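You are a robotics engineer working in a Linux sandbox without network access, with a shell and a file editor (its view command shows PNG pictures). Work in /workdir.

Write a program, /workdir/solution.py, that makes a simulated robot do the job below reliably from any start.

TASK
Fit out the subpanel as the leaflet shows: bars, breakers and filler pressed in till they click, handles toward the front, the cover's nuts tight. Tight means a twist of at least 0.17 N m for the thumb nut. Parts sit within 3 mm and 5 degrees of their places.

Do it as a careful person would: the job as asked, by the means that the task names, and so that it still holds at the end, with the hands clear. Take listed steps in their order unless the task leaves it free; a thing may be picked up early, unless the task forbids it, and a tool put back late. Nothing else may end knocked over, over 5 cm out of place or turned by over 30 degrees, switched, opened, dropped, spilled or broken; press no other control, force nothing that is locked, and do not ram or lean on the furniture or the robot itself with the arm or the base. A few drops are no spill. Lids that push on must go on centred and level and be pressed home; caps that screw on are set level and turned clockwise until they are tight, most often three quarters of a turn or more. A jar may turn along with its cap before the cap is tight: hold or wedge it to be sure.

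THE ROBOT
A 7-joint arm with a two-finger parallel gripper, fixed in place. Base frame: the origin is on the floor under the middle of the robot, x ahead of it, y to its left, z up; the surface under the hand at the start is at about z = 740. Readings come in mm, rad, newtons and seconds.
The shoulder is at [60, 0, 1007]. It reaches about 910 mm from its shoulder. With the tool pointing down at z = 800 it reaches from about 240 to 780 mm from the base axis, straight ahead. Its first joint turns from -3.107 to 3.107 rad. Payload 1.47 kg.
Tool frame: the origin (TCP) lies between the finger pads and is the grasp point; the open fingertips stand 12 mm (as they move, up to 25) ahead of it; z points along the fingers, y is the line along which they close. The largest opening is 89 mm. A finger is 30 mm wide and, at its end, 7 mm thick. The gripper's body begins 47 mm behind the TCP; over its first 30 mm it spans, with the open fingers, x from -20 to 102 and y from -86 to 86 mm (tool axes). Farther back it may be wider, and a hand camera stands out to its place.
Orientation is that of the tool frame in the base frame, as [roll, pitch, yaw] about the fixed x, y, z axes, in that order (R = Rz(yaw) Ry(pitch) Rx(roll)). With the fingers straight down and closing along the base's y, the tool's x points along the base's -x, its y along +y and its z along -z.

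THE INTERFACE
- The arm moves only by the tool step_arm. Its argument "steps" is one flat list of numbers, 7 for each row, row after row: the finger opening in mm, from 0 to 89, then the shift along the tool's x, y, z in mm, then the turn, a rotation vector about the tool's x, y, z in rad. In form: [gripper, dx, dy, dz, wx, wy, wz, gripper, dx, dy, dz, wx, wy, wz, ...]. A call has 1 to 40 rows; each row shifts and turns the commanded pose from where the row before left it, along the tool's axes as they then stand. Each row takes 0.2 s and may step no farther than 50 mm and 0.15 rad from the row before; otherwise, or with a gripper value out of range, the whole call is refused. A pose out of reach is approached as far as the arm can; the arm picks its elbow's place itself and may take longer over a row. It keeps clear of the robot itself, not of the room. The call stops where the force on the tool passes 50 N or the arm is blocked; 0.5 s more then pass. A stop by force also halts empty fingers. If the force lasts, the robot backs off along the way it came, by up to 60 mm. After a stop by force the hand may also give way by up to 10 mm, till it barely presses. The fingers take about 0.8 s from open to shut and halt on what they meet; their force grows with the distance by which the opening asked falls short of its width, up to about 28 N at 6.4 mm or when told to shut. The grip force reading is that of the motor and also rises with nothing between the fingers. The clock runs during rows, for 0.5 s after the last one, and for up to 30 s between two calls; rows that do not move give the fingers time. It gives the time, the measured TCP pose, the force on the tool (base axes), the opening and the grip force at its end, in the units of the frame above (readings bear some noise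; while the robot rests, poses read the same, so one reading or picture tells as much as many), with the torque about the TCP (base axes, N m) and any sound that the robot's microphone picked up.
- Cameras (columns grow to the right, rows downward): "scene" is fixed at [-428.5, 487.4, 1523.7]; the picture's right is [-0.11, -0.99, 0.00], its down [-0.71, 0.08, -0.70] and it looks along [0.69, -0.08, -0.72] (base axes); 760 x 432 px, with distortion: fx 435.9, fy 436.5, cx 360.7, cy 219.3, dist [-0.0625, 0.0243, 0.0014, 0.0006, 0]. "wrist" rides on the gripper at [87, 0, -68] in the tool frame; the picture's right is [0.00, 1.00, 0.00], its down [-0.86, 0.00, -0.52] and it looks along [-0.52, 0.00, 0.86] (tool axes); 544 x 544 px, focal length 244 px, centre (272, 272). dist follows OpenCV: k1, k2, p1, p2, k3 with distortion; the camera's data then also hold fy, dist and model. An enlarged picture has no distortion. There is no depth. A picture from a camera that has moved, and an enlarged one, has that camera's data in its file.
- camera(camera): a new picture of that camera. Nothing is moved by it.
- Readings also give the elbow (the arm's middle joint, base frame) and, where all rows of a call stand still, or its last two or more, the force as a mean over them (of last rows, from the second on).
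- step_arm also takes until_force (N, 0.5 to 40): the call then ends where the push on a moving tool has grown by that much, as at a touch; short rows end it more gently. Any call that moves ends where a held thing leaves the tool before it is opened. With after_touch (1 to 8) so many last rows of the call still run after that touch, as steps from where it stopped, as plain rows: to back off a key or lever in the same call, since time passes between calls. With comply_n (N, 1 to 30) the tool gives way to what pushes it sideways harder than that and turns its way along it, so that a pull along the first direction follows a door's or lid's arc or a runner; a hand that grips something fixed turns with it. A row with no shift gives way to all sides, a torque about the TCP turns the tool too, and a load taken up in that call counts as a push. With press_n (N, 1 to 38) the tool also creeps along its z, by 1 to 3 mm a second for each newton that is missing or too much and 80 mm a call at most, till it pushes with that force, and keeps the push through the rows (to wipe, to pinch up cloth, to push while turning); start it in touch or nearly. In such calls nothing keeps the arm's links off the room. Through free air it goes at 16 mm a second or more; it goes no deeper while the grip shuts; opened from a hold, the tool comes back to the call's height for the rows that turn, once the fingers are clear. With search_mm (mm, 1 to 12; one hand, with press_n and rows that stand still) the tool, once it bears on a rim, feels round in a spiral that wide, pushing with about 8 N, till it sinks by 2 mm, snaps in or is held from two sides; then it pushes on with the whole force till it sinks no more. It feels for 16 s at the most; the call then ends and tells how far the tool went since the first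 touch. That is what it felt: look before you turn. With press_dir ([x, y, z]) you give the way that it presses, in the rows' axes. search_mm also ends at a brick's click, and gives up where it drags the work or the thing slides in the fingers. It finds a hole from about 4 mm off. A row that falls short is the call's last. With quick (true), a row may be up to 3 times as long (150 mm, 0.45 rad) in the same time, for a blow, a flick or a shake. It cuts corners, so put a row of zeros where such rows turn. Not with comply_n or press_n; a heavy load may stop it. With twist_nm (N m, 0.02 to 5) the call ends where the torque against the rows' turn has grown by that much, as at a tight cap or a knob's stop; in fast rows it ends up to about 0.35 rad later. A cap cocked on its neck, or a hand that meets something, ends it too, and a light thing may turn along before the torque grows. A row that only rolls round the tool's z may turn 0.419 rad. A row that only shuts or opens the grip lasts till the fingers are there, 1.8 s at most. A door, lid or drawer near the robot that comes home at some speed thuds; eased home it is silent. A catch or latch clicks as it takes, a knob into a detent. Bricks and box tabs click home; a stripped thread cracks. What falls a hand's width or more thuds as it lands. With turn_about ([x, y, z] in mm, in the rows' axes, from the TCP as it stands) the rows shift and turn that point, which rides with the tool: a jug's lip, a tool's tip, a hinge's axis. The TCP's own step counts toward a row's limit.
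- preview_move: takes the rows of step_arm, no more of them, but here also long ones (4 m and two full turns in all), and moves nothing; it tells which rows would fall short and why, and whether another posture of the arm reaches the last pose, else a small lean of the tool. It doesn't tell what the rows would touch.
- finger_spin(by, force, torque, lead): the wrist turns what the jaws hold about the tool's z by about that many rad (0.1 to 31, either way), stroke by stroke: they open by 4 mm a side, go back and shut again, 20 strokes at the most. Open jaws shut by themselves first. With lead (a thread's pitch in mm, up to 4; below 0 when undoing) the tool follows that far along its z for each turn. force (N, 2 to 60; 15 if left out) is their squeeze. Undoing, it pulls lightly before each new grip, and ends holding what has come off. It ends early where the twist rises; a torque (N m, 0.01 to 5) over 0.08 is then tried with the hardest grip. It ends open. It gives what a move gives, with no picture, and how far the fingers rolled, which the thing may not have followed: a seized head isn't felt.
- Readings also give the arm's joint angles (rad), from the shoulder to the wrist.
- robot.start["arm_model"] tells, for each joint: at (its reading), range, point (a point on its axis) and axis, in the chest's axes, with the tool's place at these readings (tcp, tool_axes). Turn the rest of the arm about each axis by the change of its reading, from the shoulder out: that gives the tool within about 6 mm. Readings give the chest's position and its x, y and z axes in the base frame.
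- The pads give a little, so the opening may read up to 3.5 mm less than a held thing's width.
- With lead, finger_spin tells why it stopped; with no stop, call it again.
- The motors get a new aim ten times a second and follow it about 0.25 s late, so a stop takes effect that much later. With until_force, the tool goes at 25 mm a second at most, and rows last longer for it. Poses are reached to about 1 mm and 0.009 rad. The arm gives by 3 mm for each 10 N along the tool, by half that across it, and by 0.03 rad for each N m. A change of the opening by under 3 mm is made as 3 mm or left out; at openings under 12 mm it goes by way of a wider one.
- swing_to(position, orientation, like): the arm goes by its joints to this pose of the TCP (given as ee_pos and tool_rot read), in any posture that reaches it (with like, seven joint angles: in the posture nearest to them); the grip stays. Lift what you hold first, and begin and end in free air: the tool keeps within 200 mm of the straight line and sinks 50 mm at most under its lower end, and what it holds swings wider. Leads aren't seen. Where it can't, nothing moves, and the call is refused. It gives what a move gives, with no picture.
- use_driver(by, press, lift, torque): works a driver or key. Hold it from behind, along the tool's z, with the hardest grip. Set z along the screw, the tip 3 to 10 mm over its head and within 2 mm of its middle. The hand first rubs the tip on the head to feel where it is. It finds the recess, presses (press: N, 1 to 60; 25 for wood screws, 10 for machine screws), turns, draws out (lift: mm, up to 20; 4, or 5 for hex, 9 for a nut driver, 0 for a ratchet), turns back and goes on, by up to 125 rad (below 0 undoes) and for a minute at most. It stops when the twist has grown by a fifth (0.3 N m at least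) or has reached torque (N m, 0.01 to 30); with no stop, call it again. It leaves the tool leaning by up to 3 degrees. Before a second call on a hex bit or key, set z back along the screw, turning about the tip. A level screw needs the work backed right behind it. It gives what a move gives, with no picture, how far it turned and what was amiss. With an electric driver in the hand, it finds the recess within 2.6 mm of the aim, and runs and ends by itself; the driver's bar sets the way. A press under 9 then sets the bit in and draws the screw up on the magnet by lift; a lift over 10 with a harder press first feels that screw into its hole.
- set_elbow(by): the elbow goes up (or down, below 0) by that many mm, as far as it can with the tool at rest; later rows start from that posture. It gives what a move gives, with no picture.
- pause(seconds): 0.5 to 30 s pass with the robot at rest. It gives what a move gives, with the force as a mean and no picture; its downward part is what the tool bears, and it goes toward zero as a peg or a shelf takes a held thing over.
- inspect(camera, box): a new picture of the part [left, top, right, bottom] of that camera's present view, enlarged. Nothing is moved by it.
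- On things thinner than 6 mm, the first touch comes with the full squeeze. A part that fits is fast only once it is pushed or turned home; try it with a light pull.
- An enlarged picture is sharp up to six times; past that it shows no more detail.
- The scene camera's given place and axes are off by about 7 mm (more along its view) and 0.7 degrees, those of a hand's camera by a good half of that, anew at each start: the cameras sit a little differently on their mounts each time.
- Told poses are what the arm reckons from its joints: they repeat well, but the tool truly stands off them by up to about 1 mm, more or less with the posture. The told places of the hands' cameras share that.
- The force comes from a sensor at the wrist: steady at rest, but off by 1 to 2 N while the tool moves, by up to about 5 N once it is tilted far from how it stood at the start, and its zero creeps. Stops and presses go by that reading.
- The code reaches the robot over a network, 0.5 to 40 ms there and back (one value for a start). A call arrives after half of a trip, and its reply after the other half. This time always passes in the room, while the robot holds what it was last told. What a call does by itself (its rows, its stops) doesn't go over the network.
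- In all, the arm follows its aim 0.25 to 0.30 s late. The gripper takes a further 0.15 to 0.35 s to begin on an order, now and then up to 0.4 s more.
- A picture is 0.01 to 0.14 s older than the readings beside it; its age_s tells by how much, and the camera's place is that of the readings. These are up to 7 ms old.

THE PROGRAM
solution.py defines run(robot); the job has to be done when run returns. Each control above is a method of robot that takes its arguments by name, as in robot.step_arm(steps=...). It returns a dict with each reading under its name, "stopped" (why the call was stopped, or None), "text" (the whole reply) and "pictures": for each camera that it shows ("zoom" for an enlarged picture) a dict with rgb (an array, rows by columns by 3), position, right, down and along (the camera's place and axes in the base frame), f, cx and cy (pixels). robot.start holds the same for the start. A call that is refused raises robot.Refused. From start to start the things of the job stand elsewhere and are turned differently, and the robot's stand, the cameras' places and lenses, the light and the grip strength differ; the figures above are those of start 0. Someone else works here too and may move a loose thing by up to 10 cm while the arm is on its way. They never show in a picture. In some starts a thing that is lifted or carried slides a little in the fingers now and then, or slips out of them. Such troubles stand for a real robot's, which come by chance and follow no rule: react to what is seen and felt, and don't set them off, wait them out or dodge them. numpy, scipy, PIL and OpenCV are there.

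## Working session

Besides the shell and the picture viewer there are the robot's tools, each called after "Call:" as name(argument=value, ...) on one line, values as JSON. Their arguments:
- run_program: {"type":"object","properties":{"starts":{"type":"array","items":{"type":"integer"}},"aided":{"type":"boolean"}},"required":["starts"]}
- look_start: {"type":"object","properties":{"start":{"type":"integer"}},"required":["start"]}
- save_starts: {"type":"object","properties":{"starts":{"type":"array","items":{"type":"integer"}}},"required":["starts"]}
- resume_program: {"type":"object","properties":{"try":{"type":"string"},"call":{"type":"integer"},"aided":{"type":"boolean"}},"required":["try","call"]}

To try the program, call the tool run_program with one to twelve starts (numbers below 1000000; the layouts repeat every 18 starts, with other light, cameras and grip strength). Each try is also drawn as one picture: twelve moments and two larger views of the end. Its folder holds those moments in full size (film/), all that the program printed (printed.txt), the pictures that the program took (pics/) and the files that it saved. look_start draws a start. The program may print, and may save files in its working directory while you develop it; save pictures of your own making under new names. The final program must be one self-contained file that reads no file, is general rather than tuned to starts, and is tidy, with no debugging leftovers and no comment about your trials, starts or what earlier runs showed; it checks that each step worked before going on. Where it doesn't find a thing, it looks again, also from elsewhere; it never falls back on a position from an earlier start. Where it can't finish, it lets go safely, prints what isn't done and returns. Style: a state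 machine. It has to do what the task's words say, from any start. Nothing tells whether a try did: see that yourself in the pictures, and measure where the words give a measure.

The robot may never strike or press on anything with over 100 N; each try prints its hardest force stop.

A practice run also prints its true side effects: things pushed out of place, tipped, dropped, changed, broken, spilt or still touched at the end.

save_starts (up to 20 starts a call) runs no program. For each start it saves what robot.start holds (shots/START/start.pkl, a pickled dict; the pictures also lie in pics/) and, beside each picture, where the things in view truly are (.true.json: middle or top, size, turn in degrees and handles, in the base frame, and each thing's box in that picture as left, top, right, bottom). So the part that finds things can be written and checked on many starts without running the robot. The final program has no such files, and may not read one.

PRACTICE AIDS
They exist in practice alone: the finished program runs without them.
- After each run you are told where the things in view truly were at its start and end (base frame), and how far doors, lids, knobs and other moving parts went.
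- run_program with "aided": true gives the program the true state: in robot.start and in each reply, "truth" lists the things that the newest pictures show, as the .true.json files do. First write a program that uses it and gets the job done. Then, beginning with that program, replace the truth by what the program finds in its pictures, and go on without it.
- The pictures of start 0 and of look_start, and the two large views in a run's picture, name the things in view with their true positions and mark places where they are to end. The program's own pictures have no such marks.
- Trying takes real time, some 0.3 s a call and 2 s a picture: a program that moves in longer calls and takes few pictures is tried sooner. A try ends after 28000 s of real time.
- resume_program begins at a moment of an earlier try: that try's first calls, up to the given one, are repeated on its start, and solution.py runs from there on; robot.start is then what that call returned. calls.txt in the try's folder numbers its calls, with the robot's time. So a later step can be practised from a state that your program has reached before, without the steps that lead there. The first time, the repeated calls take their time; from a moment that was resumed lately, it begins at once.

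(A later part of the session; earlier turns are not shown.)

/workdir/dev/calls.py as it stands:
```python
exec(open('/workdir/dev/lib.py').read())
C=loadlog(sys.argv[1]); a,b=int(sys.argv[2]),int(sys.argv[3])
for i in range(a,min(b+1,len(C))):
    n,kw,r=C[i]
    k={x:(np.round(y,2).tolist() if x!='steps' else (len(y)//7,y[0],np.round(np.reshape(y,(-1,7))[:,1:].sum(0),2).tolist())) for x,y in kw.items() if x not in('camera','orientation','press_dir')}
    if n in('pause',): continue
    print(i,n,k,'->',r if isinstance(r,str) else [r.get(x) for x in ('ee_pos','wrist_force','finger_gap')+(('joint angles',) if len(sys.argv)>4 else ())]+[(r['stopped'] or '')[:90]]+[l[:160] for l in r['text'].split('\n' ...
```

Call:
run_program(starts=[10,11,12,13])

```text
start 10: the program ran to its end; ended at 669 s after 481 calls; force stops 0; side effects: none; picture: runs/016_start10/film.png
truly, at the start (base frame, mm): panel cover middle [82.0, 605.0, 769.0], turned 115.0 degrees; terminal bar middle [188.0, 325.0, 745.0], turned -113.0 degrees; terminal bar middle [231.0, 232.0, 749.0], turned -65.0 degrees; double breaker middle [698.0, 142.0, 765.0], turned 94.0 degrees; arc fault breaker middle [455.0, 220.0, 774.0], turned -58.0 degrees; single breaker middle [606.0, 212.0, 752.0], turned -25.0 degrees; ground fault breaker middle [573.0, 98.0, 774.0], turned -23.0 degrees; single breaker middle [500.0, 132.0, 774.0], turned -74.0 degrees; arc fault breaker middle [527.0, 299.0, 774.0], turned -60.0 degrees; filler plate middle [505.0, -7.0, 750.0], turned 73.0 degrees; thumb nut middle [340.0, 152.0, 747.0], turned -53.0 degrees; thumb nut middle [404.0, 165.0, 747.0], turned -33.0 degrees; subpanel leaflet middle [445.0, 682.0, 873.0], turned -41.0 degrees
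truly, at the end (base frame, mm): panel cover middle [82.0, 605.0, 769.0], turned 115.0 degrees; terminal bar middle [336.0, 329.0, 771.0], turned 135.0 degrees; terminal bar middle [258.0, 407.0, 771.0], turned -45.0 degrees; double breaker middle [304.0, 482.0, 796.0], turned -45.0 degrees; arc fault breaker middle [382.0, 418.0, 786.0], turned -136.0 degrees; single breaker middle [606.0, 212.0, 752.0], turned -25.0 degrees; ground fault breaker middle [573.0, 98.0, 774.0], turned -23.0 degrees; single breaker middle [500.0, 132.0, 774.0], turned -74.0 degrees; arc fault breaker middle [331.0, 455.0, 796.0], turned -45.0 degrees; filler plate middle [505.0, -7.0, 750.0], turned 73.0 degrees; thumb nut middle [340.0, 152.0, 747.0], turned -53.0 degrees; thumb nut middle [404.0, 165.0, 747.0], turned -33.0 degrees; subpanel leaflet middle [445.0, 682.0, 873.0], turned -41.0 degrees
0, 0] 42
[273]   hover [ 0.25 -0.52 -0.2 ] 0.74 312 [ 0.16  0.61 -0.04  1.35  0.02  1.18  0.19]
[282]   take [ 1.07 -0.2   0.4 ] [-0.42 -5.    6.03] 41.9 [ 0.   0.2 -0.4] [ 0.16  0.71 -0.03  1.48  0.02  0.94  0.18]
[287]   held [-1.52  1.23  7.28] 0.59 219 41.9 [ 1.08  0.26  0.01  1.81  0.01  1.07 -1.26]
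[293]   line [-0.58 -0.41 64.17] [ 1.59 -1.    0.22]
[296]   line [-0.09 -0.13 18.08] [1.59 0.   0.22]
[297]   bears [-0.72 -0.43  1.28] [ 0.2  0.2 -2.3] 0
[298]   press 22 0 [-0.15  0.6  73.04] [-4.7 -9.  20.1] 41.9
[299]   press 29 1 [-0.21 -0.18 72.24] [ -8.  -13.1  25.8] 41.9
[300]   eased [-0.28 -0.25 72.24] [-2.1  1.1 -2.4]
[303] Done: double breaker in slot 1-2
[310] study arc fault breaker True [-0.8   0.36 -0.73] 0.45 [0.12, 0.12, 0.81, 0.31, 0.4, 0.06]
[310] plan arc fault breaker final from [215.21 -51.52  33.42] lean [0, 0] 42
[313]   hover [-0.21 -0.63 -0.2 ] 0.69 253 [0.26 0.01 0.24 2.2  0.   0.93 1.52]
[323]   take [-0.77  0.19  0.65] [-6.59  5.    0.15] 41.9 [ 0.4  0.2 -0.1] [ 0.26  0.19  0.23  2.31 -0.06  0.64  1.55]
[326] Setback in carry: the arm did not get there (the held thing left the tool; the commanded pose is now the measured one)
[356] survey 9 2 8 of 9
[363] study arc fault breaker True [-0.03  1.15 -0.31] 0.49 [0.11, 0.12, 0.81, 0.32, 0.4, 0.07]
[363] plan arc fault breaker final from [211.16  55.73  33.71] lean [0, 0] 42
[366]   hover [-0.65  0.51 -0.25] 0.63 248 [ 0.55  0.33  0.01  1.78 -0.01  1.03 -1.52]
[370]   take [-0.03  0.12 -0.4 ] [ 1.58 -5.    5.74] 41.9 [ 0.3  0.2 -0.2] [ 0.53  0.47  0.03  1.88 -0.01  0.79 -1.54]
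[375]   held [  0.85   1.14 -23.55] 0.72 185 41.9 [ 0.98  0.23  0.04  1.86 -0.01  1.05 -1.32]
[381]   line [ 0.35  0.66 63.48] [4.58 4.01 4.2 ]
[386]   line [-0.14  0.08 17.96] [-1.59 -1.01  4.24]
[387]   bears [-0.35  0.57  2.16] [ 0.  -0.1  0. ] 0
[388]   press 22 1 [ 4.25 -0.35 72.34] [ -6.2 -10.5  20.6] 41.9
[389]   eased [ 4.18 -0.43 72.34] [-0.2 -2.3 -1.7]
[392] Done: arc fault breaker in slot 3
[392] Setback in choose: no arc fault breaker is in sight
[422] survey 9 2 7 of 8
[422] Setback in choose: no arc fault breaker is in sight
[451] survey 9 2 7 of 8
[451] Setback in choose: no arc fault breaker is in sight
[480] survey 9 2 7 of 8
[480] Setback in choose: no arc fault breaker is in sight
[481] Not done: arc fault breaker in slot 7, single breaker in slot 4, ground fault breaker in slot 5, single breaker in slot 6, cover, left thumb nut, right thumb nut, filler in slot 8
cpu 37 calls 482 pics 105

start 11: the program ran to its end; ended at 1607 s after 931 calls; force stops 0; side effects: none; picture: runs/016_start11/film.png
truly, at the start (base frame, mm): panel cover middle [145.0, 704.0, 769.0], turned -135.0 degrees; terminal bar middle [191.0, 468.0, 745.0], turned -127.0 degrees; terminal bar middle [324.0, 313.0, 745.0], turned -113.0 degrees; double breaker middle [704.0, 311.0, 774.0], turned -45.0 degrees; arc fault breaker middle [509.0, 319.0, 774.0], turned -20.0 degrees; single breaker middle [625.0, 351.0, 774.0], turned -58.0 degrees; ground fault breaker middle [485.0, 150.0, 774.0], turned -50.0 degrees; single breaker middle [546.0, 230.0, 774.0], turned -80.0 degrees; arc fault breaker middle [577.0, 386.0, 774.0], turned -60.0 degrees; filler plate middle [389.0, 215.0, 750.0], turned 63.0 degrees; thumb nut middle [437.0,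 279.0, 747.0], turned -57.0 degrees; thumb nut middle [449.0, 222.0, 747.0], turned -49.0 degrees
truly, at the end (base frame, mm): panel cover middle [374.0, 516.0, 821.0], turned -45.0 degrees; double breaker middle [339.0, 588.0, 796.0], turned -45.0 degrees; arc fault breaker middle [366.0, 562.0, 796.0], turned -45.0 degrees; single breaker middle [384.0, 544.0, 796.0], turned -45.0 degrees; ground fault breaker middle [402.0, 526.0, 796.0], turned -45.0 degrees; single breaker middle [420.0, 508.0, 796.0], turned -45.0 degrees; arc fault breaker middle [438.0, 490.0, 796.0], turned -45.0 degrees; filler plate middle [455.0, 471.0, 817.0], turned 135.0 degrees; thumb nut middle [455.0, 422.0, 819.0], turned -38.0 degrees; thumb nut middle [281.0, 596.0, 819.0], turned -26.0 degrees; subpanel leaflet middle [527.0, 818.0, 873.0], turned -54.0 degrees
]   hover [-0.46 -0.08 -0.  ] 0.78 81 [ 0.43  0.05  0.09  2.27 -0.01  0.82  0.16]
[843]   take [-0.37  0.31 -1.02] [-0.41 -2.    0.23] 24.6 [0.1 0.1 0.4] [ 0.52  0.28  0.    2.33 -0.    0.53  0.15]
[848]   held [ -5.76   6.24 -23.5 ] 0.74 62 24.6 [ 1.2   0.6   0.03  1.27 -0.02  1.27 -0.08]
[853]   line [-0.13 -0.04 18.14] [ 0.3   0.51 -4.11]
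[854]   bears [ 1.08 -0.61  6.44] [0.5 0.1 0.4] 0
[855]   spin 3.2445211653238175 [ 0.1 -0.2 -0.2] 37.4 None [ 1.4   0.69 -0.25  1.43  0.18  1.04  2.95]
[856]   spin -0.15747355717712708 [ 0.3  0.1 -0.3] 37.4 None [ 1.35  0.69 -0.17  1.42  0.11  1.04  2.82]
[857]   spin -0.9521232287984276 [-0.8 -0.1  1.1] 37.1 the twist at the wrist rose to the torque asked for [ 0.87  0.74  0.48  1.43 -0.38  1.06 -0.47]
[860] Done: left thumb nut
[867] study thumb nut True [-0.11  0.28 -0.3 ] 0.56 [0.93]
[867] plan thumb nut final from [ 211.32 -123.64    7.01] lean [0, 0] 24
[870]   hover [-0.01 -0.17 -0.01] 0.76 81 [ 0.59  0.12  0.04  2.19 -0.01  0.84  0.69]
[875]   take [-0.06 -0.9  -0.07] [-0.59  1.   -1.27] 25.0 [0.3 0.1 0. ] [ 0.59  0.33  0.04  2.25 -0.02  0.56  0.7 ]
[880]   held [ -5.05   5.8  -23.94] 0.75 63 25.0 [ 0.79  0.38  0.04  1.61 -0.02  1.16  0.04]
[886]   line [ 0.3   0.37 18.29] [ 3.36 -5.38  6.49]
[887]   bears [0.63 1.08 5.99] [0.5 0.7 0.2] 0
[888]   spin 2.7979912889951493 [ 0.4  0.2 -0.2] 37.4 None [ 1.06  0.51 -0.28  1.72  0.18  0.95  3.06]
[889]   spin -0.005653857570791843 [ 0.   0.  -0.1] 37.4 None [ 0.98  0.5  -0.19  1.74  0.12  0.92  2.76]
[890]   spin -0.503141339988133 [-0.4  0.2  0. ] 37.4 the twist at the wrist rose to the torque asked for [ 0.51  0.52  0.36  1.73 -0.21  0.94 -0.19]
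[893] Done: right thumb nut
[901] study filler plate True [ 0.72 -0.13  0.1 ] 0.63 [0.76]
[901] plan filler plate final from [ 223.88 -202.43    9.23] lean [0, 0] 6
[904]   hover [-0.62 -0.02 -0.08] 0.86 126 [ 0.58 -0.13 -0.    2.46 -0.01  0.81  1.06]
[913]   take [ 0.2   0.52 -0.69] [-1.59 -2.    0.98] 5.9 [-0.1 -0.5 -0.5] [ 0.57  0.12  0.01  2.53 -0.    0.48  1.05]
[918]   held [ -1.68   2.58 -11.67] 0.77 36 5.9 [ 0.85  0.52  0.03  1.4  -0.01  1.22  0.09]
[924]   line [ 0.74 -0.08 17.26] [-2.   -3.59 -0.5 ]
[925]   bears [-0.39  0.34  0.96] [-1.1 -0.6  0.4] 0
[926]   press 22 0 [-0.24  0.47 38.14] [-10.1  -9.7  21.4] 5.9
[927]   press 29 1 [ 0.26  0.83 37.14] [-13.2 -13.1  28. ] 5.9
[928]   eased [ 0.33  0.9  37.14] [-2.6 -1.6  0.9]
[931] Done: filler in slot 8
[931] The subpanel is fitted out.
cpu 41 calls 932 pics 154

start 12: the program ran to its end; ended at 1312 s after 687 calls; force stops 0; side effects: none; picture: runs/016_start12/film.png
truly, at the start (base frame, mm): panel cover middle [464.0, 307.0, 769.0], turned 9.0 degrees; terminal bar middle [343.0, 96.0, 745.0], turned -85.0 degrees; terminal bar middle [292.0, -15.0, 745.0], turned -37.0 degrees; double breaker middle [548.0, -399.0, 774.0], turned -104.0 degrees; arc fault breaker middle [408.0, -221.0, 774.0], turned -51.0 degrees; single breaker middle [526.0, -313.0, 774.0], turned -104.0 degrees; ground fault breaker middle [425.0, -400.0, 774.0], turned -86.0 degrees; single breaker middle [365.0, -312.0, 774.0], turned -99.0 degrees; arc fault breaker middle [520.0, -244.0, 774.0], turned -81.0 degrees; filler plate middle [279.0, -382.0, 750.0], turned -159.0 degrees; thumb nut middle [289.0, -103.0, 747.0], turned -101.0 degrees; thumb nut middle [322.0, -187.0, 747.0], turned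 -113.0 degrees
truly, at the end (base frame, mm): panel cover middle [480.0, -1.0, 821.0], turned -90.0 degrees; double breaker middle [506.0, 76.0, 796.0], turned -90.0 degrees; arc fault breaker middle [506.0, 38.0, 796.0], turned -90.0 degrees; single breaker middle [506.0, -38.0, 796.0], turned -90.0 degrees; ground fault breaker middle [506.0, -13.0, 796.0], turned -90.0 degrees; single breaker middle [506.0, 13.0, 796.0], turned -90.0 degrees; arc fault breaker middle [506.0, -63.0, 796.0], turned -90.0 degrees; filler plate middle [506.0, -90.0, 817.0], turned -90.0 degrees; thumb nut middle [470.0, 123.0, 819.0], turned 168.0 degrees; thumb nut middle [470.0, -123.0, 819.0], turned -97.0 degrees; subpanel leaflet middle [786.0, 130.0, 873.0], turned -102.0 degrees

[592] plan thumb nut final from [280.01 -29.94   6.87] lean [0, 0] 24
[595]   hover [-0.06 -0.29 -0.  ] 0.76 84 [-0.59  0.15 -0.04  2.15  0.01  0.85 -0.04]
[600]   take [-0.66  0.25  0.25] [-1.59  0.    0.78] 24.5 [-0.3 -0.1  0.3] [-0.58  0.36 -0.04  2.2   0.03  0.58 -0.05]
[605]   held [ -4.14   5.4  -53.07] 0.75 60 24.5 [ 0.22 -0.11  0.07  2.23  0.01  1.02 -0.24]
[610]   line [ 0.02  0.17 17.77] [-2.38 -0.94  2.16]
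[611]   bears [1.17 0.57 5.57] [-0.1 -0.7  0.4] 0
[612]   spin 2.55866623941165 [-0.1  0.   0.5] 37.3 None [ 0.22  0.05  0.07  2.35 -0.01  0.75  2.58]
[613]   spin 1.6686475173133886 [-0.2  0.   0.6] 36.4 None [0.21 0.05 0.07 2.35 0.02 0.74 2.57]
[614]   spin 1.8798347510780786 [ 0.  -0.1  0.5] 37.6 the twist at the wrist rose to the torque asked for [ 0.12  0.06  0.17  2.35 -0.01  0.76 -0.8 ]
[617] Done: left thumb nut
[624] study thumb nut True [ 0.1  -0.28 -0.17] 0.64 [0.96]
[624] plan thumb nut final from [ 187.11 -157.87    7.08] lean [0, 0] 24
[627]   hover [ 0.04  0.08 -0.01] 0.76 81 [-0.61 -0.37 -0.01  2.7  -0.    0.81  0.68]
[631]   take [ 0.07 -0.15 -0.77] [ 0.59  0.   -7.13] 24.8 [-0.3  0.1  0.5] [-0.61 -0.05 -0.01  2.78 -0.    0.41  0.69]
[636]   held [ -5.47   5.67 -25.31] 0.76 64 24.8 [-0.37 -0.11  0.07  2.23  0.01  1.02  0.23]
[644]   line [-0.05 -0.23 17.58] [ 7.    5.87 -2.64]
[645]   bears [0.96 0.69 5.88] [-0.2  0.3  1.3] 0
[646]   spin 2.278514072318785 [-0.2  0.1  0.3] 37.6 None [-0.12  0.05 -0.17  2.36  0.02  0.74  2.67]
[647]   spin -0.6220489985901168 [-0.1 -0.4  0. ] 37.6 None [-0.08  0.05 -0.21  2.38  0.02  0.71  2.68]
[648]   spin -1.0227640886001836 [0.2 0.2 0.2] 37.6 the twist at the wrist rose to the torque asked for [-0.17  0.06 -0.13  2.37  0.02  0.72 -0.38]
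[651] Done: right thumb nut
[658] study filler plate True [ 0.18 -0.8  -0.17] 0.69 [0.9]
[658] plan filler plate final from [ 382.06 -200.32    9.28] lean [0, 0] 6
[661]   hover [-0.01  0.41 -0.09] 0.86 126 [-0.98  0.03 -0.07  2.29  0.01  0.83  0.15]
[670]   take [-0.35  0.07  0.07] [ 1.59  0.   -0.1 ] 5.9 [ 0.1 -0.2  0.5] [-1.04  0.24 -0.01  2.36  0.    0.54  0.16]
[675]   held [-1.71  1.77 19.21] 0.79 36 5.9 [-0.55 -0.03  0.36  2.13  0.01  1.03 -0.2 ]
[681]   line [ 0.15  1.13 17.89] [ 0.    0.59 -3.24]
[682]   bears [-0.99  0.33  0.69] [ 0.2 -0.7  1.1] 0
[683]   press 22 1 [-1.43  0.08 37.73] [-10.   -0.2  20.8] 5.9
[684]   eased [-1.43  0.18 37.73] [-0.8 -2.2  2.3]
[687] Done: filler in slot 8
[687] The subpanel is fitted out.
cpu 25 calls 688 pics 101

start 13: the program ran to its end; ended at 971 s after 684 calls; force stops 0; side effects: none; picture: runs/016_start13/film.png
truly, at the start (base frame, mm): panel cover middle [251.0, 598.0, 769.0], turned -135.0 degrees; terminal bar middle [365.0, 311.0, 749.0], turned -26.0 degrees; terminal bar middle [423.0, 212.0, 745.0], turned 102.0 degrees; double breaker middle [848.0, 198.0, 774.0], turned -57.0 degrees; arc fault breaker middle [581.0, 236.0, 752.0], turned -69.0 degrees; single breaker middle [747.0, 289.0, 774.0], turned -35.0 degrees; ground fault breaker middle [698.0, 143.0, 774.0], turned -53.0 degrees; single breaker middle [604.0, 146.0, 774.0], turned -43.0 degrees; arc fault breaker middle [679.0, 339.0, 774.0], turned -45.0 degrees; filler plate middle [733.0, 62.0, 750.0], turned 28.0 degrees; thumb nut middle [660.0, 199.0, 747.0], turned -67.0 degrees; thumb nut middle [555.0, 62.0, 747.0], turned 128.0 degrees
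truly, at the end (base frame, mm): panel cover middle [251.0, 598.0, 769.0], turned -135.0 degrees; terminal bar middle [400.0, 407.0, 771.0], turned 135.0 degrees; terminal bar middle [477.0, 329.0, 771.0], turned 135.0 degrees; double breaker middle [445.0, 482.0, 796.0], turned -45.0 degrees; arc fault breaker middle [544.0, 384.0, 796.0], turned -45.0 degrees; single breaker middle [748.0, 288.0, 774.0], turned -33.0 degrees; ground fault breaker middle [508.0, 420.0, 796.0], turned -45.0 degrees; single breaker middle [490.0, 437.0, 796.0], turned -45.0 degrees; arc fault breaker middle [472.0, 455.0, 796.0], turned -45.0 degrees; filler plate middle [733.0, 62.0, 750.0], turned 28.0 degrees; thumb nut middle [660.0, 199.0, 747.0], turned -67.0 degrees; thumb nut middle [555.0, 62.0, 747.0], turned 128.0 degrees
67]   set down -0.20025823803405274 [0.5 0.2 0.5] [ 0.39  1.18 -0.04  0.81  0.15  1.02  2.48]
[578] study single breaker True [0.29 0.31 0.44] 0.67 [0.87, 0.47, 0.2, 0.56, 0.2, 0.3]
[578] plan single breaker [ 220. -150.    0.] from [275.06 102.72  33.49] lean [10, 10] 25
[581]   hover [-0.64 -0.66 -0.21] 0.74 178 [ 0.38  1.07 -0.04  0.72  0.14  1.21  2.49]
[590]   take [ 0.76 -0.7   0.01] [6.54 5.45 5.32] 24.8 [0.2 0.  0.5] [ 0.38  1.16 -0.03  0.84  0.16  1.    2.45]
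[593]   swing refused
[594]   swing refused
[596]   swing refused
[597]   swing refused
[598]   swing refused
[600]   swing refused
[600] Setback in carry: there is no clear way for the arm
[604]   held [  0.03   0.34 -17.88] 0.74 59 24.8 [ 0.39  1.06 -0.06  0.74  0.17  1.19  2.48]
[606]   set down 0.10383775022614827 [-0.2  0.2  0.6] [ 0.37  1.16 -0.01  0.84  0.13  0.99  2.46]
[617] study single breaker True [-0.18  0.28 -0.01] 0.67 [0.87, 0.47, 0.2, 0.56, 0.19, 0.3]
[617] plan single breaker [ 220. -150.    0.] from [274.74 101.88  33.27] lean [10, 10] 25
[620]   hover [-0.12 -0.41 -0.24] 0.76 178 [ 0.38  1.07 -0.03  0.73  0.14  1.21  2.48]
[629]   take [0.26 0.16 0.66] [-3.59 -5.53  0.02] 24.8 [0.6 0.6 0.3] [ 0.39  1.17 -0.04  0.83  0.15  1.01  2.45]
[632]   swing refused
[633]   swing refused
[635]   swing refused
[636]   swing refused
[637]   swing refused
[639]   swing refused
[639] Setback in carry: there is no clear way for the arm
[643]   held [  0.22   0.02 -16.89] 0.75 59 24.8 [ 0.39  1.07 -0.06  0.71  0.17  1.22  2.47]
[645]   set down -0.09945189355653383 [-0.4  0.   0.6] [ 0.38  1.17 -0.01  0.82  0.13  1.02  2.46]
[656] study single breaker True [0.79 0.29 0.07] 0.71 [0.87, 0.47, 0.2, 0.56, 0.2, 0.3]
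[656] plan single breaker [ 220. -150.    0.] from [275.3  102.26  33.1 ] lean [10, 10] 25
[659]   hover [-0.54 -0.35 -0.2 ] 0.76 178 [ 0.37  1.07 -0.02  0.72  0.13  1.21  2.47]
[663]   take [0.04 0.3  0.33] [ 4.97 -3.52 -3.61] 24.8 [0.7 0.3 0.6] [ 0.38  1.18 -0.02  0.81  0.14  1.02  2.45]
[666]   swing refused
[667]   swing refused
[669]   swing refused
[670]   swing refused
[671]   swing refused
[673]   swing refused
[673] Setback in carry: there is no clear way for the arm
[678]   held [  0.28  -0.19 -22.17] 0.74 59 24.8 [ 0.38  1.08 -0.05  0.7   0.16  1.23  2.47]
[680]   set down 0.19833252257126333 [0.7 0.6 1.1] [ 0.39  1.17 -0.05  0.83  0.17  1.01  2.44]
[684] Not done: single breaker in slot 6, cover, left thumb nut, right thumb nut, filler in slot 8
cpu 26 calls 685 pics 92
```

```bash
cd /workdir; for s in 10 11 12 13; do echo == $s; grep -E "Setback|survey|Done|plan |other" runs/016_start$s/printed.txt | cut -c1-130; done; python dev/calls.py 016_start10 320 328 q; python dev/calls.py 016_start13 590 601 q
```

```text
== 10
[62] survey 9 2 12 of 12
[69] plan terminal bar final from [  50.65 -202.41    8.74] lean [0, 0] 10
[96] Done: left terminal bar
[103] plan terminal bar [ 520. -120.    0.] from [ -47.37 -166.85    4.43] lean [-60, 12] 80
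[120] Setback in set_down: the terminal bar is not in the fingers as it should be
[150] survey 9 2 11 of 11
[157] plan terminal bar [ 520. -120.    0.] from [ 514.94 -120.74    4.75] lean [-50, 22] 80
[187] plan terminal bar final from [ 519.43 -123.08    9.98] lean [0, 0] 10
[214] Done: right terminal bar
[221] plan double breaker [520. -30.   0.] from [442.28  65.46  23.66] lean [30, -60] 74
[233] Setback in carry: the arm did not get there (the held thing left the tool; the commanded pose is now the measured one)
[263] survey 9 2 10 of 10
[270] plan double breaker final from [473.99  18.67  32.78] lean [0, 0] 42
[303] Done: double breaker in slot 1-2
[310] plan arc fault breaker final from [215.21 -51.52  33.42] lean [0, 0] 42
[326] Setback in carry: the arm did not get there (the held thing left the tool; the commanded pose is now the measured one)
[356] survey 9 2 8 of 9
[363] plan arc fault breaker final from [211.16  55.73  33.71] lean [0, 0] 42
[392] Done: arc fault breaker in slot 3
[392] Setback in choose: no arc fault breaker is in sight
[422] survey 9 2 7 of 8
[422] Setback in choose: no arc fault breaker is in sight
[451] survey 9 2 7 of 8
[451] Setback in choose: no arc fault breaker is in sight
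[480] survey 9 2 7 of 8
[480] Setback in choose: no arc fault breaker is in sight
== 11
[59] survey 9 2 11 of 12
[66] plan terminal bar [-117.06 -176.23    5.  ] from [ -96.78 -164.05    4.72] lean [0, 0] 16
[96] plan terminal bar [-110. -180.    0.] from [-109.85 -180.23    5.74] lean [-50, 22] 80
[123] plan terminal bar final from [-107.49 -181.03   10.41] lean [0, 0] 10
[154] Done: left terminal bar
[154] Setback in choose: no terminal bar is in sight
[184] survey 9 2 11 of 11
[191] plan terminal bar [ 460. -120.    0.] from [ 106.84 -179.16    5.2 ] lean [-60, 12] 80
[219] plan terminal bar final from [ 460.05 -121.72   10.61] lean [0, 0] 10
[250] Done: right terminal bar
[257] plan double breaker [ 460. -120.    0.] from [377.64  89.34  34.07] lean [10, 10] 50
[288] plan double breaker final from [ 460.35 -119.53   34.  ] lean [0, 0] 42
[295] Setback in take: the double breaker is not in the fingers as it should be
[325] survey 9 2 10 of 10
[332] plan double breaker final from [ 405.71 -138.62   34.26] lean [0, 0] 42
[368] Done: double breaker in slot 1-2
[375] plan arc fault breaker final from [233.84 -43.38  33.59] lean [0, 0] 42
[406] Done: arc fault breaker in slot 3
[413] plan arc fault breaker final from [235.08  52.78  33.22] lean [0, 0] 42
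[448] Done: arc fault breaker in slot 7
[455] plan single breaker final from [323.99 -79.9   34.  ] lean [0, 0] 42
[469] Setback in take: the hand did not get there (stopped in row 3: the held thing left the tool; the commanded pose is now the m
[499] survey 9 2 7 of 7
[506] plan single breaker final from [329.88 -76.51  33.85] lean [0, 0] 42
[524] Setback in take: the hand did not get there (stopped in row 3: the held thing left the tool; the commanded pose is now the m
[554] survey 9 2 6 of 7
[561] plan single breaker final from [292.98  61.34  33.58] lean [0, 0] 42
[595] Done: single breaker in slot 4
[602] plan ground fault breaker final from [ 336.72 -179.16   33.64] lean [0, 0] 42
[637] Done: ground fault breaker in slot 5
[637] Setback in choose: no single breaker is in sight
[667] survey 9 2 5 of 5
[674] plan single breaker [ 400. -120.    0.] from [ 340.91 -119.03   11.37] lean [25, -65] 74
[707] plan single breaker final from [ 401.33 -119.42   33.92] lean [0, 0] 42
[718] Setback in carry: the single breaker is not in the fingers as it should be
[749] survey 9 2 5 of 5
[756] plan single breaker final from [401.83 -76.28  33.45] lean [0, 0] 42
[797] Done: single breaker in slot 6
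[804] plan panel cover final from [-294.86  -30.67   28.7 ] lean [-12, -12] 8
[827] Done: cover
[834] plan thumb nut final from [ 260.36 -153.55    7.54] lean [0, 0] 24
[860] Done: left thumb nut
[867] plan thumb nut final from [ 211.32 -123.64    7.01] lean [0, 0] 24
[893] Done: right thumb nut
[901] plan filler plate final from [ 223.88 -202.43    9.23] lean [0, 0] 6
[931] Done: filler in slot 8
== 12
[62] survey 9 2 12 of 12
[69]    other thumb nut 0.0 0
[69] plan terminal bar [ 490.17 -142.      5.  ] from [  15.19 -187.94    5.23] lean [-10, -10] 16
[96] plan terminal bar [ 490. -150.    0.] from [ 490.61 -150.83    4.5 ] lean [-60, 12] 80
[123] plan terminal bar final from [ 486.72 -150.15    9.33] lean [0, 0] 10
[134] Setback in take: the terminal bar is not in the fingers as it should be
[164] survey 9 2 12 of 12
[171] plan terminal bar final from [ 576.97 -140.34    9.29] lean [0, 0] 10
[201] Done: left terminal bar
[208] plan terminal bar [-503.89 -113.01    5.  ] from [ -95.35 -137.6     4.41] lean [10, 10] 80
[235] plan terminal bar [-500. -120.    0.] from [-500.23 -119.17    4.56] lean [-55, 17] 80
[267] plan terminal bar final from [-498.01 -121.39    9.43] lean [0, 0] 10
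[295] Done: right terminal bar
[302] plan double breaker final from [398.98  68.43  33.29] lean [0, 0] 42
[332] Done: double breaker in slot 1-2
[339] plan arc fault breaker final from [220.56 -71.86  32.92] lean [0, 0] 42
[371] Done: arc fault breaker in slot 3
[378] plan arc fault breaker final from [243.57  40.71  33.25] lean [0, 0] 42
[410] Done: arc fault breaker in slot 7
[417] plan single breaker final from [ 312.   -114.13   33.13] lean [0, 0] 42
[448] Done: single breaker in slot 4
[455] plan ground fault breaker final from [399.95 -54.17  32.6 ] lean [0, 0] 42
[485] Done: ground fault breaker in slot 5
[492] plan single breaker final from [312.42  46.88  33.23] lean [0, 0] 42
[528] Done: single breaker in slot 6
[535] plan panel cover final from [-306.71  -16.26   28.71] lean [0, 0] 8
[560] Done: cover
[567] plan thumb nut [280.  -30.   -0.5] from [ 103.19 -190.91    7.31] lean [-10, -10] 24
[592] plan thumb nut final from [280.01 -29.94   6.87] lean [0, 0] 24
[617] Done: left thumb nut
[624] plan thumb nut final from [ 187.11 -157.87    7.08] lean [0, 0] 24
[651] Done: right thumb nut
[658] plan filler plate final from [ 382.06 -200.32    9.28] lean [0, 0] 6
[687] Done: filler in slot 8
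== 13
[59] survey 9 2 12 of 12
[66] plan terminal bar [ -80. -180.    0.] from [ -11.9  -151.3     9.53] lean [-10, -10] 10
[96] plan terminal bar final from [ -79.64 -179.24    9.11] lean [0, 0] 10
[122] Done: left terminal bar
[129] plan terminal bar [ 185.51 -173.38    5.  ] from [ 100.42 -180.6     4.94] lean [0, 0] 16
[156] plan terminal bar [ 190. -180.    0.] from [ 190.82 -180.26    4.59] lean [-60, 12] 80
[184] plan terminal bar final from [ 187.8  -182.02    9.48] lean [0, 0] 10
[209] Done: right terminal bar
[216] plan double breaker [ 190. -180.    0.] from [410.46 109.35  32.32] lean [-30, -30] 50
[246] plan double breaker final from [ 190.72 -179.53   33.07] lean [0, 0] 42
[283] Done: double breaker in slot 1-2
[290] plan arc fault breaker [ 190. -180.    0.] from [191.19  90.43  32.99] lean [0, 0] 74
[323] plan arc fault breaker final from [ 189.6  -179.37   33.03] lean [0, 0] 42
[353] Done: arc fault breaker in slot 3
[360] plan arc fault breaker [ 192.4  -213.41   12.35] from [194.11 -52.49  10.68] lean [0, 0] 74
[390] plan arc fault breaker [ 190. -180.    0.] from [ 189.95 -180.16   11.26] lean [25, -65] 74
[420] plan arc fault breaker final from [ 191.09 -180.76   33.57] lean [0, 0] 42
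[453] Done: arc fault breaker in slot 7
[460] plan single breaker final from [274.34 -99.68  33.61] lean [0, 0] 42
[498] Done: single breaker in slot 4
[505] plan ground fault breaker final from [343.18 -35.67  33.05] lean [0, 0] 42
[535] Done: ground fault breaker in slot 5
[542] plan single breaker [ 220. -150.    0.] from [274.67 102.97  33.27] lean [10, 10] 25
[561] Setback in carry: there is no clear way for the arm
[578] plan single breaker [ 220. -150.    0.] from [275.06 102.72  33.49] lean [10, 10] 25
[600] Setback in carry: there is no clear way for the arm
[617] plan single breaker [ 220. -150.    0.] from [274.74 101.88  33.27] lean [10, 10] 25
[639] Setback in carry: there is no clear way for the arm
[656] plan single breaker [ 220. -150.    0.] from [275.3  102.26  33.1 ] lean [10, 10] 25
[673] Setback in carry: there is no clear way for the arm
320 step_arm {'steps': (1, 60.0, [0.07, -0.58, 0.14, 0.0, 0.0, 0.0])} -> [[457.6, 216.4, 823.8], [0.3, 0.1, -0.4], 59.6, [0.265, 0.171, 0.234, 2.29, -0.065, 0.686, 1.548], '']
321 step_arm {'steps': (1, 60.0, [-0.01, 1.03, 0.14, 0.0, 0.0, 0.0])} -> [[456.4, 215.7, 822.9], [0.4, 0.3, -0.3], 59.6, [0.265, 0.169, 0.234, 2.297, -0.065, 0.682, 1.548], '']
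322 step_arm {'steps': (4, 60.0, [0.03, -0.37, 11.24, 0.0, -0.0, 0.01]), 'until_force': 6} -> [[457.2, 215.1, 811.9], [0.3, 0.1, -0.3], 59.6, [0.262, 0.194, 0.232, 2.307, -0.065, 0.644, 1.543], '']
323 step_arm {'steps': (1, 0.0, [0.0, 0.0, 0.0, 0.0, 0.0, 0.0])} -> [[457.3, 215.3, 812.3], [0.4, 0.2, -0.1], 41.9, [0.264, 0.192, 0.232, 2.307, -0.063, 0.642, 1.548], '']
324 step_arm {'steps': (3, 0.0, [-0.05, -0.07, -10.0, 0.0, 0.0, 0.0])} -> [[457.1, 216.1, 822.3], [0.5, 0.0, -1.6], 41.9, [0.262, 0.169, 0.234, 2.3, -0.054, 0.67, 1.543], '']
325 step_arm {'steps': (3, 0.0, [-0.45, -0.41, -90.0, 0.0, 0.0, 0.0])} -> [[456.3, 215.9, 912.3], [0.4, 0.2, -1.9], 41.9, [0.255, 0.0, 0.243, 2.208, 0.005, 0.929, 1.501], '']
326 swing_to {'position': [334.87, 451.13, 933.58], 'like': [1.03, 0.22, -0.0, 1.86, -0.0, 1.06, 1.81]} -> [[356.8, 427.6, 931.8], [-1.4, 1.5, 0.0], 12.4, [0.911, 0.195, 0.052, 1.906, -0.005, 1.035, 1.775], 'the held thing left the tool; the commanded pose is now the measured one']
327 step_arm {'steps': (2, 0.0, [0.0, 0.0, 0.0, 0.0, 0.0, 0.0])} -> [[357.5, 426.0, 931.7], [0.3, 0.0, -0.1], 0.0, [0.909, 0.197, 0.054, 1.902, -0.007, 1.042, 1.778], '']
328 step_arm {'steps': (2, 0.0, [-0.03, -0.01, -8.56, 0.0, 0.0, 0.0]), 'until_force': 12} -> [[357.5, 426.1, 940.1], [0.6, 0.0, -0.4], 0.0, [0.908, 0.187, 0.056, 1.89, -0.007, 1.063, 1.777], '']
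590 step_arm {'steps': (1, 0.0, [0.0, 0.0, 0.0, 0.0, 0.0, 0.0])} -> [[745.7, 288.3, 770.3], [0.2, 0.0, 0.5], 24.8, [0.382, 1.161, -0.028, 0.843, 0.159, 0.998, 2.452], '']
591 step_arm {'steps': (3, 0.0, [-1.79, 0.06, -9.84, 0.0, 0.0, 0.0])} -> [[745.8, 288.4, 780.6], [0.4, 0.2, -1.1], 24.8, [0.382, 1.147, -0.03, 0.838, 0.159, 1.019, 2.456], '']
592 step_arm {'steps': (3, 0.0, [-15.94, 0.41, -88.58, 0.0, 0.0, 0.0])} -> [[746.4, 287.8, 871.1], [0.6, -0.1, -0.7], 24.8, [0.38, 1.07, -0.04, 0.719, 0.154, 1.213, 2.477], '']
593 swing_to {'position': [528.91, 150.15, 870.52], 'like': [0.34, 0.11, -0.0, 2.25, -0.15, 0.64, -2.47]} -> it found no way there; nothing moved
594 swing_to {'position': [685.34, 221.4, 968.88], 'like': [0.36, 0.47, -0.02, 1.49, 0.0, 0.92, 0.0]} -> it found no way there; nothing moved
595 swing_to {'position': [756.35, 291.17, 960.99], 'like': [0.38, 0.95, -0.04, 0.72, 0.15, 1.21, 2.48]} -> [[755.7, 291.2, 959.9], [-0.5, 0.4, -0.8], 24.8, [0.382, 0.942, -0.045, 0.737, 0.161, 1.204, 2.473], '']
596 swing_to {'position': [540.27, 154.59, 930.2], 'like': [0.34, -0.01, -0.0, 2.25, -0.15, 0.64, -2.47]} -> it found no way there; nothing moved
597 swing_to {'position': [528.91, 150.15, 870.52], 'like': [0.34, 0.11, -0.0, 2.25, -0.15, 0.64, -2.47]} -> it found no way there; nothing moved
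598 swing_to {'position': [685.27, 221.01, 1007.57], 'like': [0.36, 0.41, -0.02, 1.49, 0.0, 0.92, 0.0]} -> it found no way there; nothing moved
599 swing_to {'position': [755.87, 291.06, 1050.25], 'like': [0.38, 0.82, -0.04, 0.74, 0.16, 1.2, 2.47]} -> [[756.1, 291.1, 1047.1], [0.3, 0.0, -0.6], 24.8, [0.386, 0.813, -0.051, 0.761, 0.166, 1.189, 2.47], '']
600 swing_to {'position': [540.27, 154.59, 930.2], 'like': [0.34, -0.01, -0.0, 2.25, -0.15, 0.64, -2.47]} -> it found no way there; nothing moved
601 step_arm {'steps': (2, 0.0, [0.0, 0.0, 0.0, 0.0, 0.0, 0.0])} -> [[756.2, 291.0, 1050.6], [0.7, 0.2, -0.6], 24.8, [0.384, 0.824, -0.051, 0.733, 0.166, 1.208, 2.471], '']
```

View /workdir/runs/016_start10/film.png

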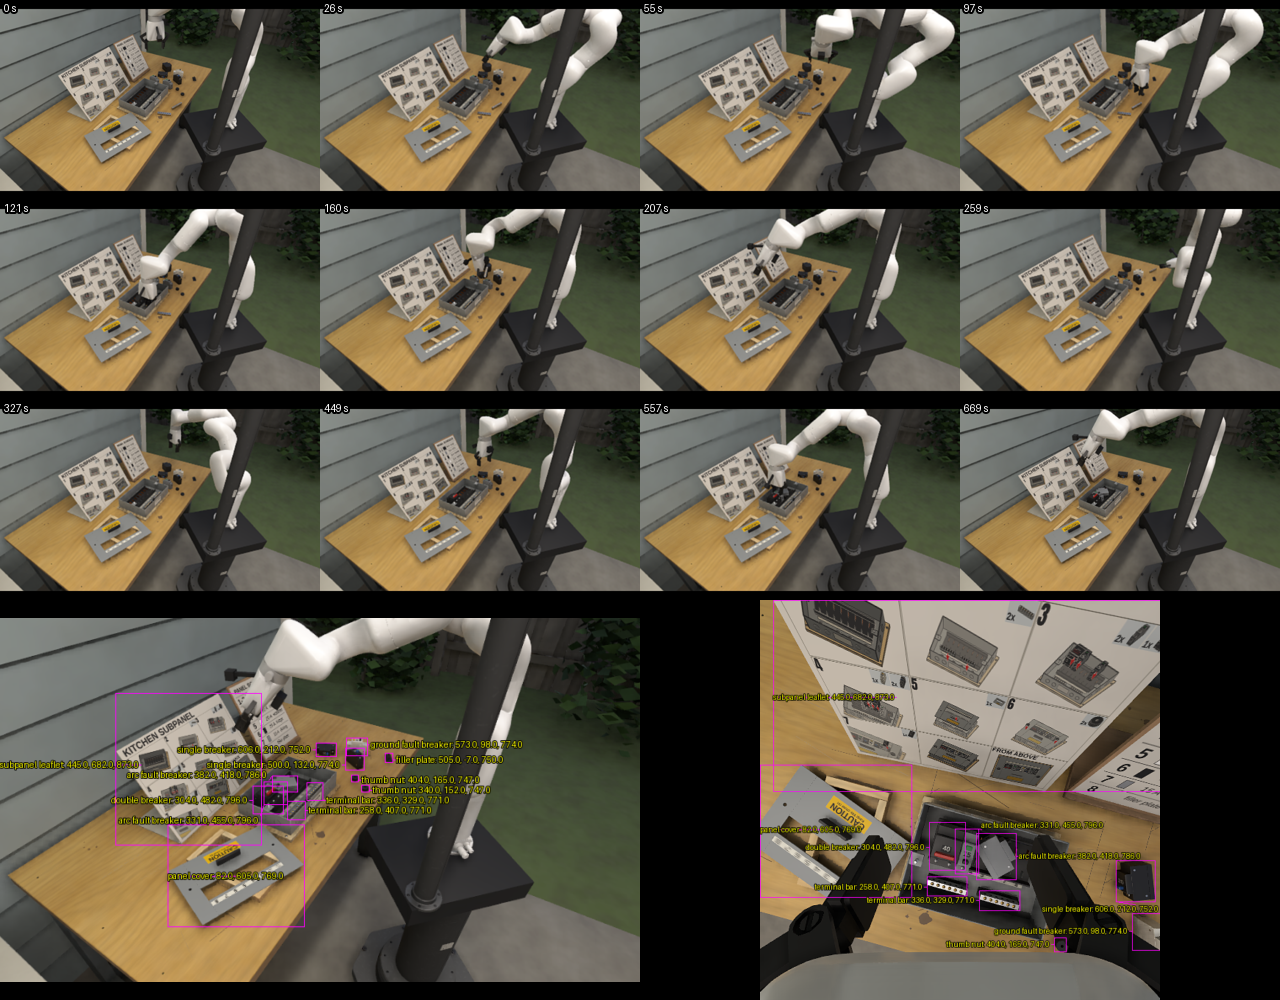

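```bash
cd /workdir; c(){ echo "== $*"; python dev/calls.py "$@" | cut -c1-230; }; c 016_start10 112 121; c 016_start10 228 234; c 016_start11 290 296;  c 016_start11 465 470; c 016_start11 520 525; c 016_start11 712 719; c 016_start12 124 135; sed -n '/^\[103\]/,/^\[120\]/p' runs/016_start10/printed.txt
```

```text
== 016_start10 112 121
112 step_arm {'steps': (3, 0.0, [8.63, 0.03, -5.04, 0.0, 0.0, 0.0])} -> [[183.7, 327.5, 773.2], [0.4, 0.0, -0.1], 79.9, '']
113 step_arm {'steps': (3, 0.0, [77.71, 0.25, -45.4, 0.0, 0.0, 0.0])} -> [[183.9, 327.2, 863.1], [0.2, 0.1, -0.3], 79.9, '']
114 swing_to {'position': [182.04, 341.87, 901.76], 'like': [1.68, 0.08, 0.04, 2.34, -0.84, 1.42, 2.64]} -> [[182.3, 341.9, 902.1], [0.4, -0.1, -0.1], 79.9, '']
115 swing_to {'position': [621.62, -35.46, 926.55], 'like': [-0.03, 0.16, -0.01, 2.07, -0.2, 0.62, -2.42]} -> it found no way there; nothing moved
116 swing_to {'position': [414.12, 271.81, 898.94], 'like': [0.82, 0.06, 0.02, 2.2, -0.52, 1.02, 0.11]} -> [[414.1, 271.6, 899.3], [-0.2, -0.2, -0.4], 79.9, '']
117 swing_to {'position': [608.03, -35.17, 859.82], 'like': [-0.03, 0.28, -0.01, 2.07, -0.2, 0.62, -2.42]} -> [[608.6, -34.9, 859.8], [-0.2, 0.1, -0.6], 79.9, '']
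119 inspect {'box': [137, 225, 399, 487]} -> [None, None, None, '']
120 step_arm {'steps': (12, 0.0, [19.52, -0.75, 85.99, 0.0, 0.0, -0.0]), 'until_force': 5} -> [[608.6, -35.2, 844.7], [-0.2, -0.1, 0.1], 64.1, 'stopped in row 3: the held thing left the tool; the commanded pose is now the measured
121 step_arm {'steps': (2, 0.0, [0.0, 0.0, 0.0, 0.0, 0.0, 0.0])} -> [[608.3, -35.1, 844.6], [-0.1, -0.1, -0.2], 0.0, '']
== 016_start10 228 234
228 step_arm {'steps': (1, 88.0, [-0.36, -0.24, -1.0, 0.0, 0.0, 0.0])} -> [[694.8, 153.5, 782.0], [0.2, 0.2, -0.5], 88.7, '']
229 step_arm {'steps': (4, 88.0, [5.8, -0.38, 10.23, -0.0, 0.0, -0.01]), 'until_force': 6} -> [[695.7, 154.2, 771.0], [0.2, 0.3, 0.1], 88.7, '']
230 step_arm {'steps': (1, 0.0, [0.0, 0.0, 0.0, 0.0, 0.0, 0.0])} -> [[695.7, 154.1, 770.8], [-0.4, 0.1, -0.4], 74.0, '']
231 step_arm {'steps': (3, 0.0, [-5.01, -0.01, -8.65, 0.0, 0.0, 0.0])} -> [[695.0, 154.3, 780.8], [0.0, 0.1, -2.9], 74.0, '']
232 step_arm {'steps': (3, 0.0, [-45.03, -0.12, -77.92, 0.0, 0.0, 0.0])} -> [[694.5, 154.1, 869.8], [0.1, 0.1, -3.4], 74.0, '']
233 swing_to {'position': [685.01, 12.08, 862.29], 'like': [-0.34, 0.93, 0.06, 1.2, 0.91, 1.53, -2.2]} -> [[690.7, 79.7, 857.3], [1.0, -0.7, -0.6], 52.4, 'the held thing left the tool; the commanded pose is now the measured one', 
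234 step_arm {'steps': (2, 0.0, [0.0, 0.0, 0.0, 0.0, 0.0, 0.0])} -> [[690.6, 81.2, 857.4], [0.3, -0.1, -0.2], 0.0, '']
== 016_start11 290 296
291 inspect {'box': [200, 169, 345, 314]} -> [None, None, None, '']
292 step_arm {'steps': (1, 60.0, [0.0, 0.0, 0.0, 0.0, 0.0, 0.0])} -> [[615.2, 105.8, 912.6], [0.3, -0.1, 0.0], 60.1, '']
293 step_arm {'steps': (11, 60.0, [0.63, 0.49, 87.94, -0.0, 0.0, -0.0]), 'until_force': 6} -> [[615.4, 105.3, 824.5], [0.2, 0.0, 0.1], 60.1, '']
294 step_arm {'steps': (4, 60.0, [0.04, 0.29, 11.84, -0.0, 0.0, -0.0]), 'until_force': 6} -> [[615.5, 104.4, 813.0], [-0.1, 0.4, 0.0], 60.1, '']
295 step_arm {'steps': (1, 0.0, [0.0, 0.0, 0.0, 0.0, 0.0, 0.0])} -> [[615.5, 104.7, 813.1], [0.1, -0.1, 0.2], 0.0, '']
296 step_arm {'steps': (2, 0.0, [0.0, 0.0, 0.0, 0.0, 0.0, 0.0])} -> [[615.5, 104.7, 813.1], [0.0, -0.1, 0.3], 0.0, '']
== 016_start11 465 470
465 step_arm {'steps': (1, 60.0, [0.01, -0.25, -0.59, 0.0, 0.0, 0.0])} -> [[545.9, 225.2, 825.5], [-0.1, 0.0, -0.3], 60.1, '']
466 step_arm {'steps': (5, 60.0, [-0.27, 0.52, 12.71, -0.0, -0.01, -0.0]), 'until_force': 6} -> [[546.7, 225.1, 812.2], [0.0, -0.1, 0.2], 60.1, '']
467 step_arm {'steps': (1, 0.0, [0.0, 0.0, 0.0, 0.0, 0.0, 0.0])} -> [[546.6, 225.1, 812.3], [-0.3, -0.4, 0.1], 42.1, '']
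468 step_arm {'steps': (3, 0.0, [-0.04, -0.02, -10.0, 0.0, 0.0, 0.0])} -> [[546.2, 224.9, 822.5], [0.2, -0.1, -1.3], 42.1, '']
469 step_arm {'steps': (3, 0.0, [-0.36, -0.14, -90.0, 0.0, 0.0, 0.0])} -> [[546.6, 224.5, 912.7], [0.6, -0.1, 0.0], 30.0, 'stopped in row 3: the held thing left the tool; the commanded pose is now the measured one']
470 step_arm {'steps': (2, 0.0, [0.0, 0.0, 0.0, 0.0, 0.0, 0.0])} -> [[546.6, 224.5, 912.8], [0.5, 0.1, 0.2], 0.0, '']
== 016_start11 520 525
520 step_arm {'steps': (1, 60.0, [-0.47, 0.57, 0.09, 0.0, 0.0, 0.0])} -> [[552.5, 223.0, 824.7], [0.3, -0.4, 0.0], 60.1, '']
521 step_arm {'steps': (5, 60.0, [0.88, -0.39, 12.08, 0.0, 0.0, 0.0]), 'until_force': 6} -> [[551.7, 224.9, 812.6], [0.4, -0.2, -0.1], 60.1, '']
522 step_arm {'steps': (1, 0.0, [0.0, 0.0, 0.0, 0.0, 0.0, 0.0])} -> [[551.6, 224.4, 812.6], [0.1, 0.5, 0.4], 42.1, '']
523 step_arm {'steps': (3, 0.0, [-0.02, -0.07, -10.0, 0.0, 0.0, 0.0])} -> [[552.3, 225.0, 822.5], [0.4, -0.1, -1.3], 42.1, '']
524 step_arm {'steps': (3, 0.0, [-0.27, -0.59, -90.0, 0.0, 0.0, 0.0])} -> [[551.6, 224.3, 912.3], [0.2, -0.2, -0.1], 18.7, 'stopped in row 3: the held thing left the tool; the commanded pose is now the measured one']
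525 step_arm {'steps': (2, 0.0, [0.0, 0.0, 0.0, 0.0, 0.0, 0.0])} -> [[551.7, 224.3, 912.1], [0.4, 0.0, -0.1], 0.0, '']
== 016_start11 712 719
712 step_arm {'steps': (1, 60.0, [-0.48, 0.33, 0.2, 0.0, 0.0, -0.02])} -> [[572.7, 147.6, 912.9], [0.2, 0.2, 0.2], 59.7, '']
713 step_arm {'steps': (12, 60.0, [-0.49, 0.35, 88.2, -0.0, -0.0, -0.0]), 'until_force': 6} -> [[572.1, 148.1, 825.1], [0.0, 0.2, 0.0], 59.7, '']
714 step_arm {'steps': (1, 60.0, [0.29, 0.28, 0.4, -0.0, -0.0, -0.0])} -> [[572.0, 148.1, 824.9], [-0.1, 0.0, 0.1], 59.7, '']
715 step_arm {'steps': (5, 60.0, [0.36, 0.21, 12.2, 0.0, -0.0, 0.01]), 'until_force': 6} -> [[572.2, 147.1, 812.2], [0.6, 0.1, -0.1], 59.7, '']
716 step_arm {'steps': (1, 0.0, [0.0, 0.0, 0.0, 0.0, 0.0, 0.0])} -> [[573.2, 147.1, 812.3], [0.0, 0.0, 0.3], 42.5, '']
717 step_arm {'steps': (3, 0.0, [0.0, -0.0, -10.0, 0.0, 0.0, 0.0])} -> [[573.0, 146.7, 823.0], [-0.2, -0.4, 0.5], 30.4, 'stopped in row 3: the held thing left the tool; the commanded pose is now the measured one']
718 step_arm {'steps': (3, 0.0, [0.0, -0.14, -90.0, 0.0, 0.0, 0.0])} -> [[572.4, 146.5, 913.1], [0.9, 0.3, -1.2], 6.6, '']
719 step_arm {'steps': (2, 0.0, [0.0, 0.0, 0.0, 0.0, 0.0, 0.0])} -> [[572.7, 146.7, 912.9], [0.4, -0.2, -1.2], 6.6, '']
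== 016_start12 124 135
124 swing_to {'position': [329.92, -486.21, 873.05], 'like': [-1.06, 0.38, -0.0, 1.82, -0.0, 0.94, -1.05]} -> [[330.0, -485.8, 873.5], [0.1, -0.7, -0.3], 88.7, '']
126 inspect {'box': [202, 171, 338, 307]} -> [None, None, None, '']
127 step_arm {'steps': (1, 28.0, [0.0, 0.0, 0.0, 0.0, 0.0, 0.0])} -> [[329.9, -485.8, 873.3], [0.1, -0.6, -0.2], 28.1, '']
128 step_arm {'steps': (12, 28.0, [-0.01, -0.01, 88.24, -0.0, 0.0, 0.0]), 'until_force': 6} -> [[329.7, -486.3, 784.2], [-0.4, 0.0, -0.1], 28.1, '']
129 step_arm {'steps': (1, 28.0, [0.18, -0.54, -0.86, -0.0, 0.0, 0.0])} -> [[330.4, -485.4, 785.6], [-0.2, 0.0, -0.1], 28.1, '']
130 step_arm {'steps': (1, 28.0, [-0.51, 0.37, 0.54, 0.0, 0.0, 0.0])} -> [[329.1, -486.3, 785.3], [0.2, -0.3, -0.1], 28.1, '']
131 step_arm {'steps': (1, 28.0, [0.77, -0.56, 0.24, 0.0, 0.0, 0.0])} -> [[330.5, -485.5, 784.0], [0.4, -0.4, 0.0], 28.1, '']
132 step_arm {'steps': (1, 28.0, [-0.61, 0.28, -1.06, 0.0, 0.0, 0.0])} -> [[329.5, -485.8, 785.1], [0.1, -0.2, -0.6], 28.1, '']
133 step_arm {'steps': (5, 28.0, [0.39, -0.05, 12.04, 0.0, 0.0, -0.01]), 'until_force': 6} -> [[330.2, -486.0, 774.0], [0.2, -0.2, 0.0], 28.1, '']
134 step_arm {'steps': (1, 0.0, [0.0, 0.0, 0.0, 0.0, 0.0, 0.0])} -> [[330.2, -486.0, 773.9], [0.0, -0.3, 0.2], 0.0, '']
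135 step_arm {'steps': (2, 0.0, [0.0, 0.0, 0.0, 0.0, 0.0, 0.0])} -> [[330.1, -486.0, 773.9], [0.2, -0.2, 0.2], 0.0, '']
[103] study terminal bar False [-0.15 -0.03 -1.12] 0.59 [0.97, 0.03]
[103] plan terminal bar [ 520. -120.    0.] from [ -47.37 -166.85    4.43] lean [-60, 12] 80
[106]   hover [0.71 0.67 0.08] 0.76 171 [ 1.66  0.21  0.06  2.33 -0.84  1.43  2.64]
[111]   take [ 0.11 -0.27 -0.01] [3.06 5.19 1.48] 79.9 [0.  0.  0.2] [ 1.69  0.48  0.01  2.29 -0.9   1.26  2.81]
[115]   swing refused
[119]   held [-1.53 -0.84 75.91] 0.75 165 79.9 [-0.01  0.28 -0.02  2.07 -0.2   0.61 -2.42]
[120]   set down 84.87677976770874 [-0.2 -0.1  0.1] [-0.01  0.31 -0.02  2.08 -0.21  0.58 -2.41]
```

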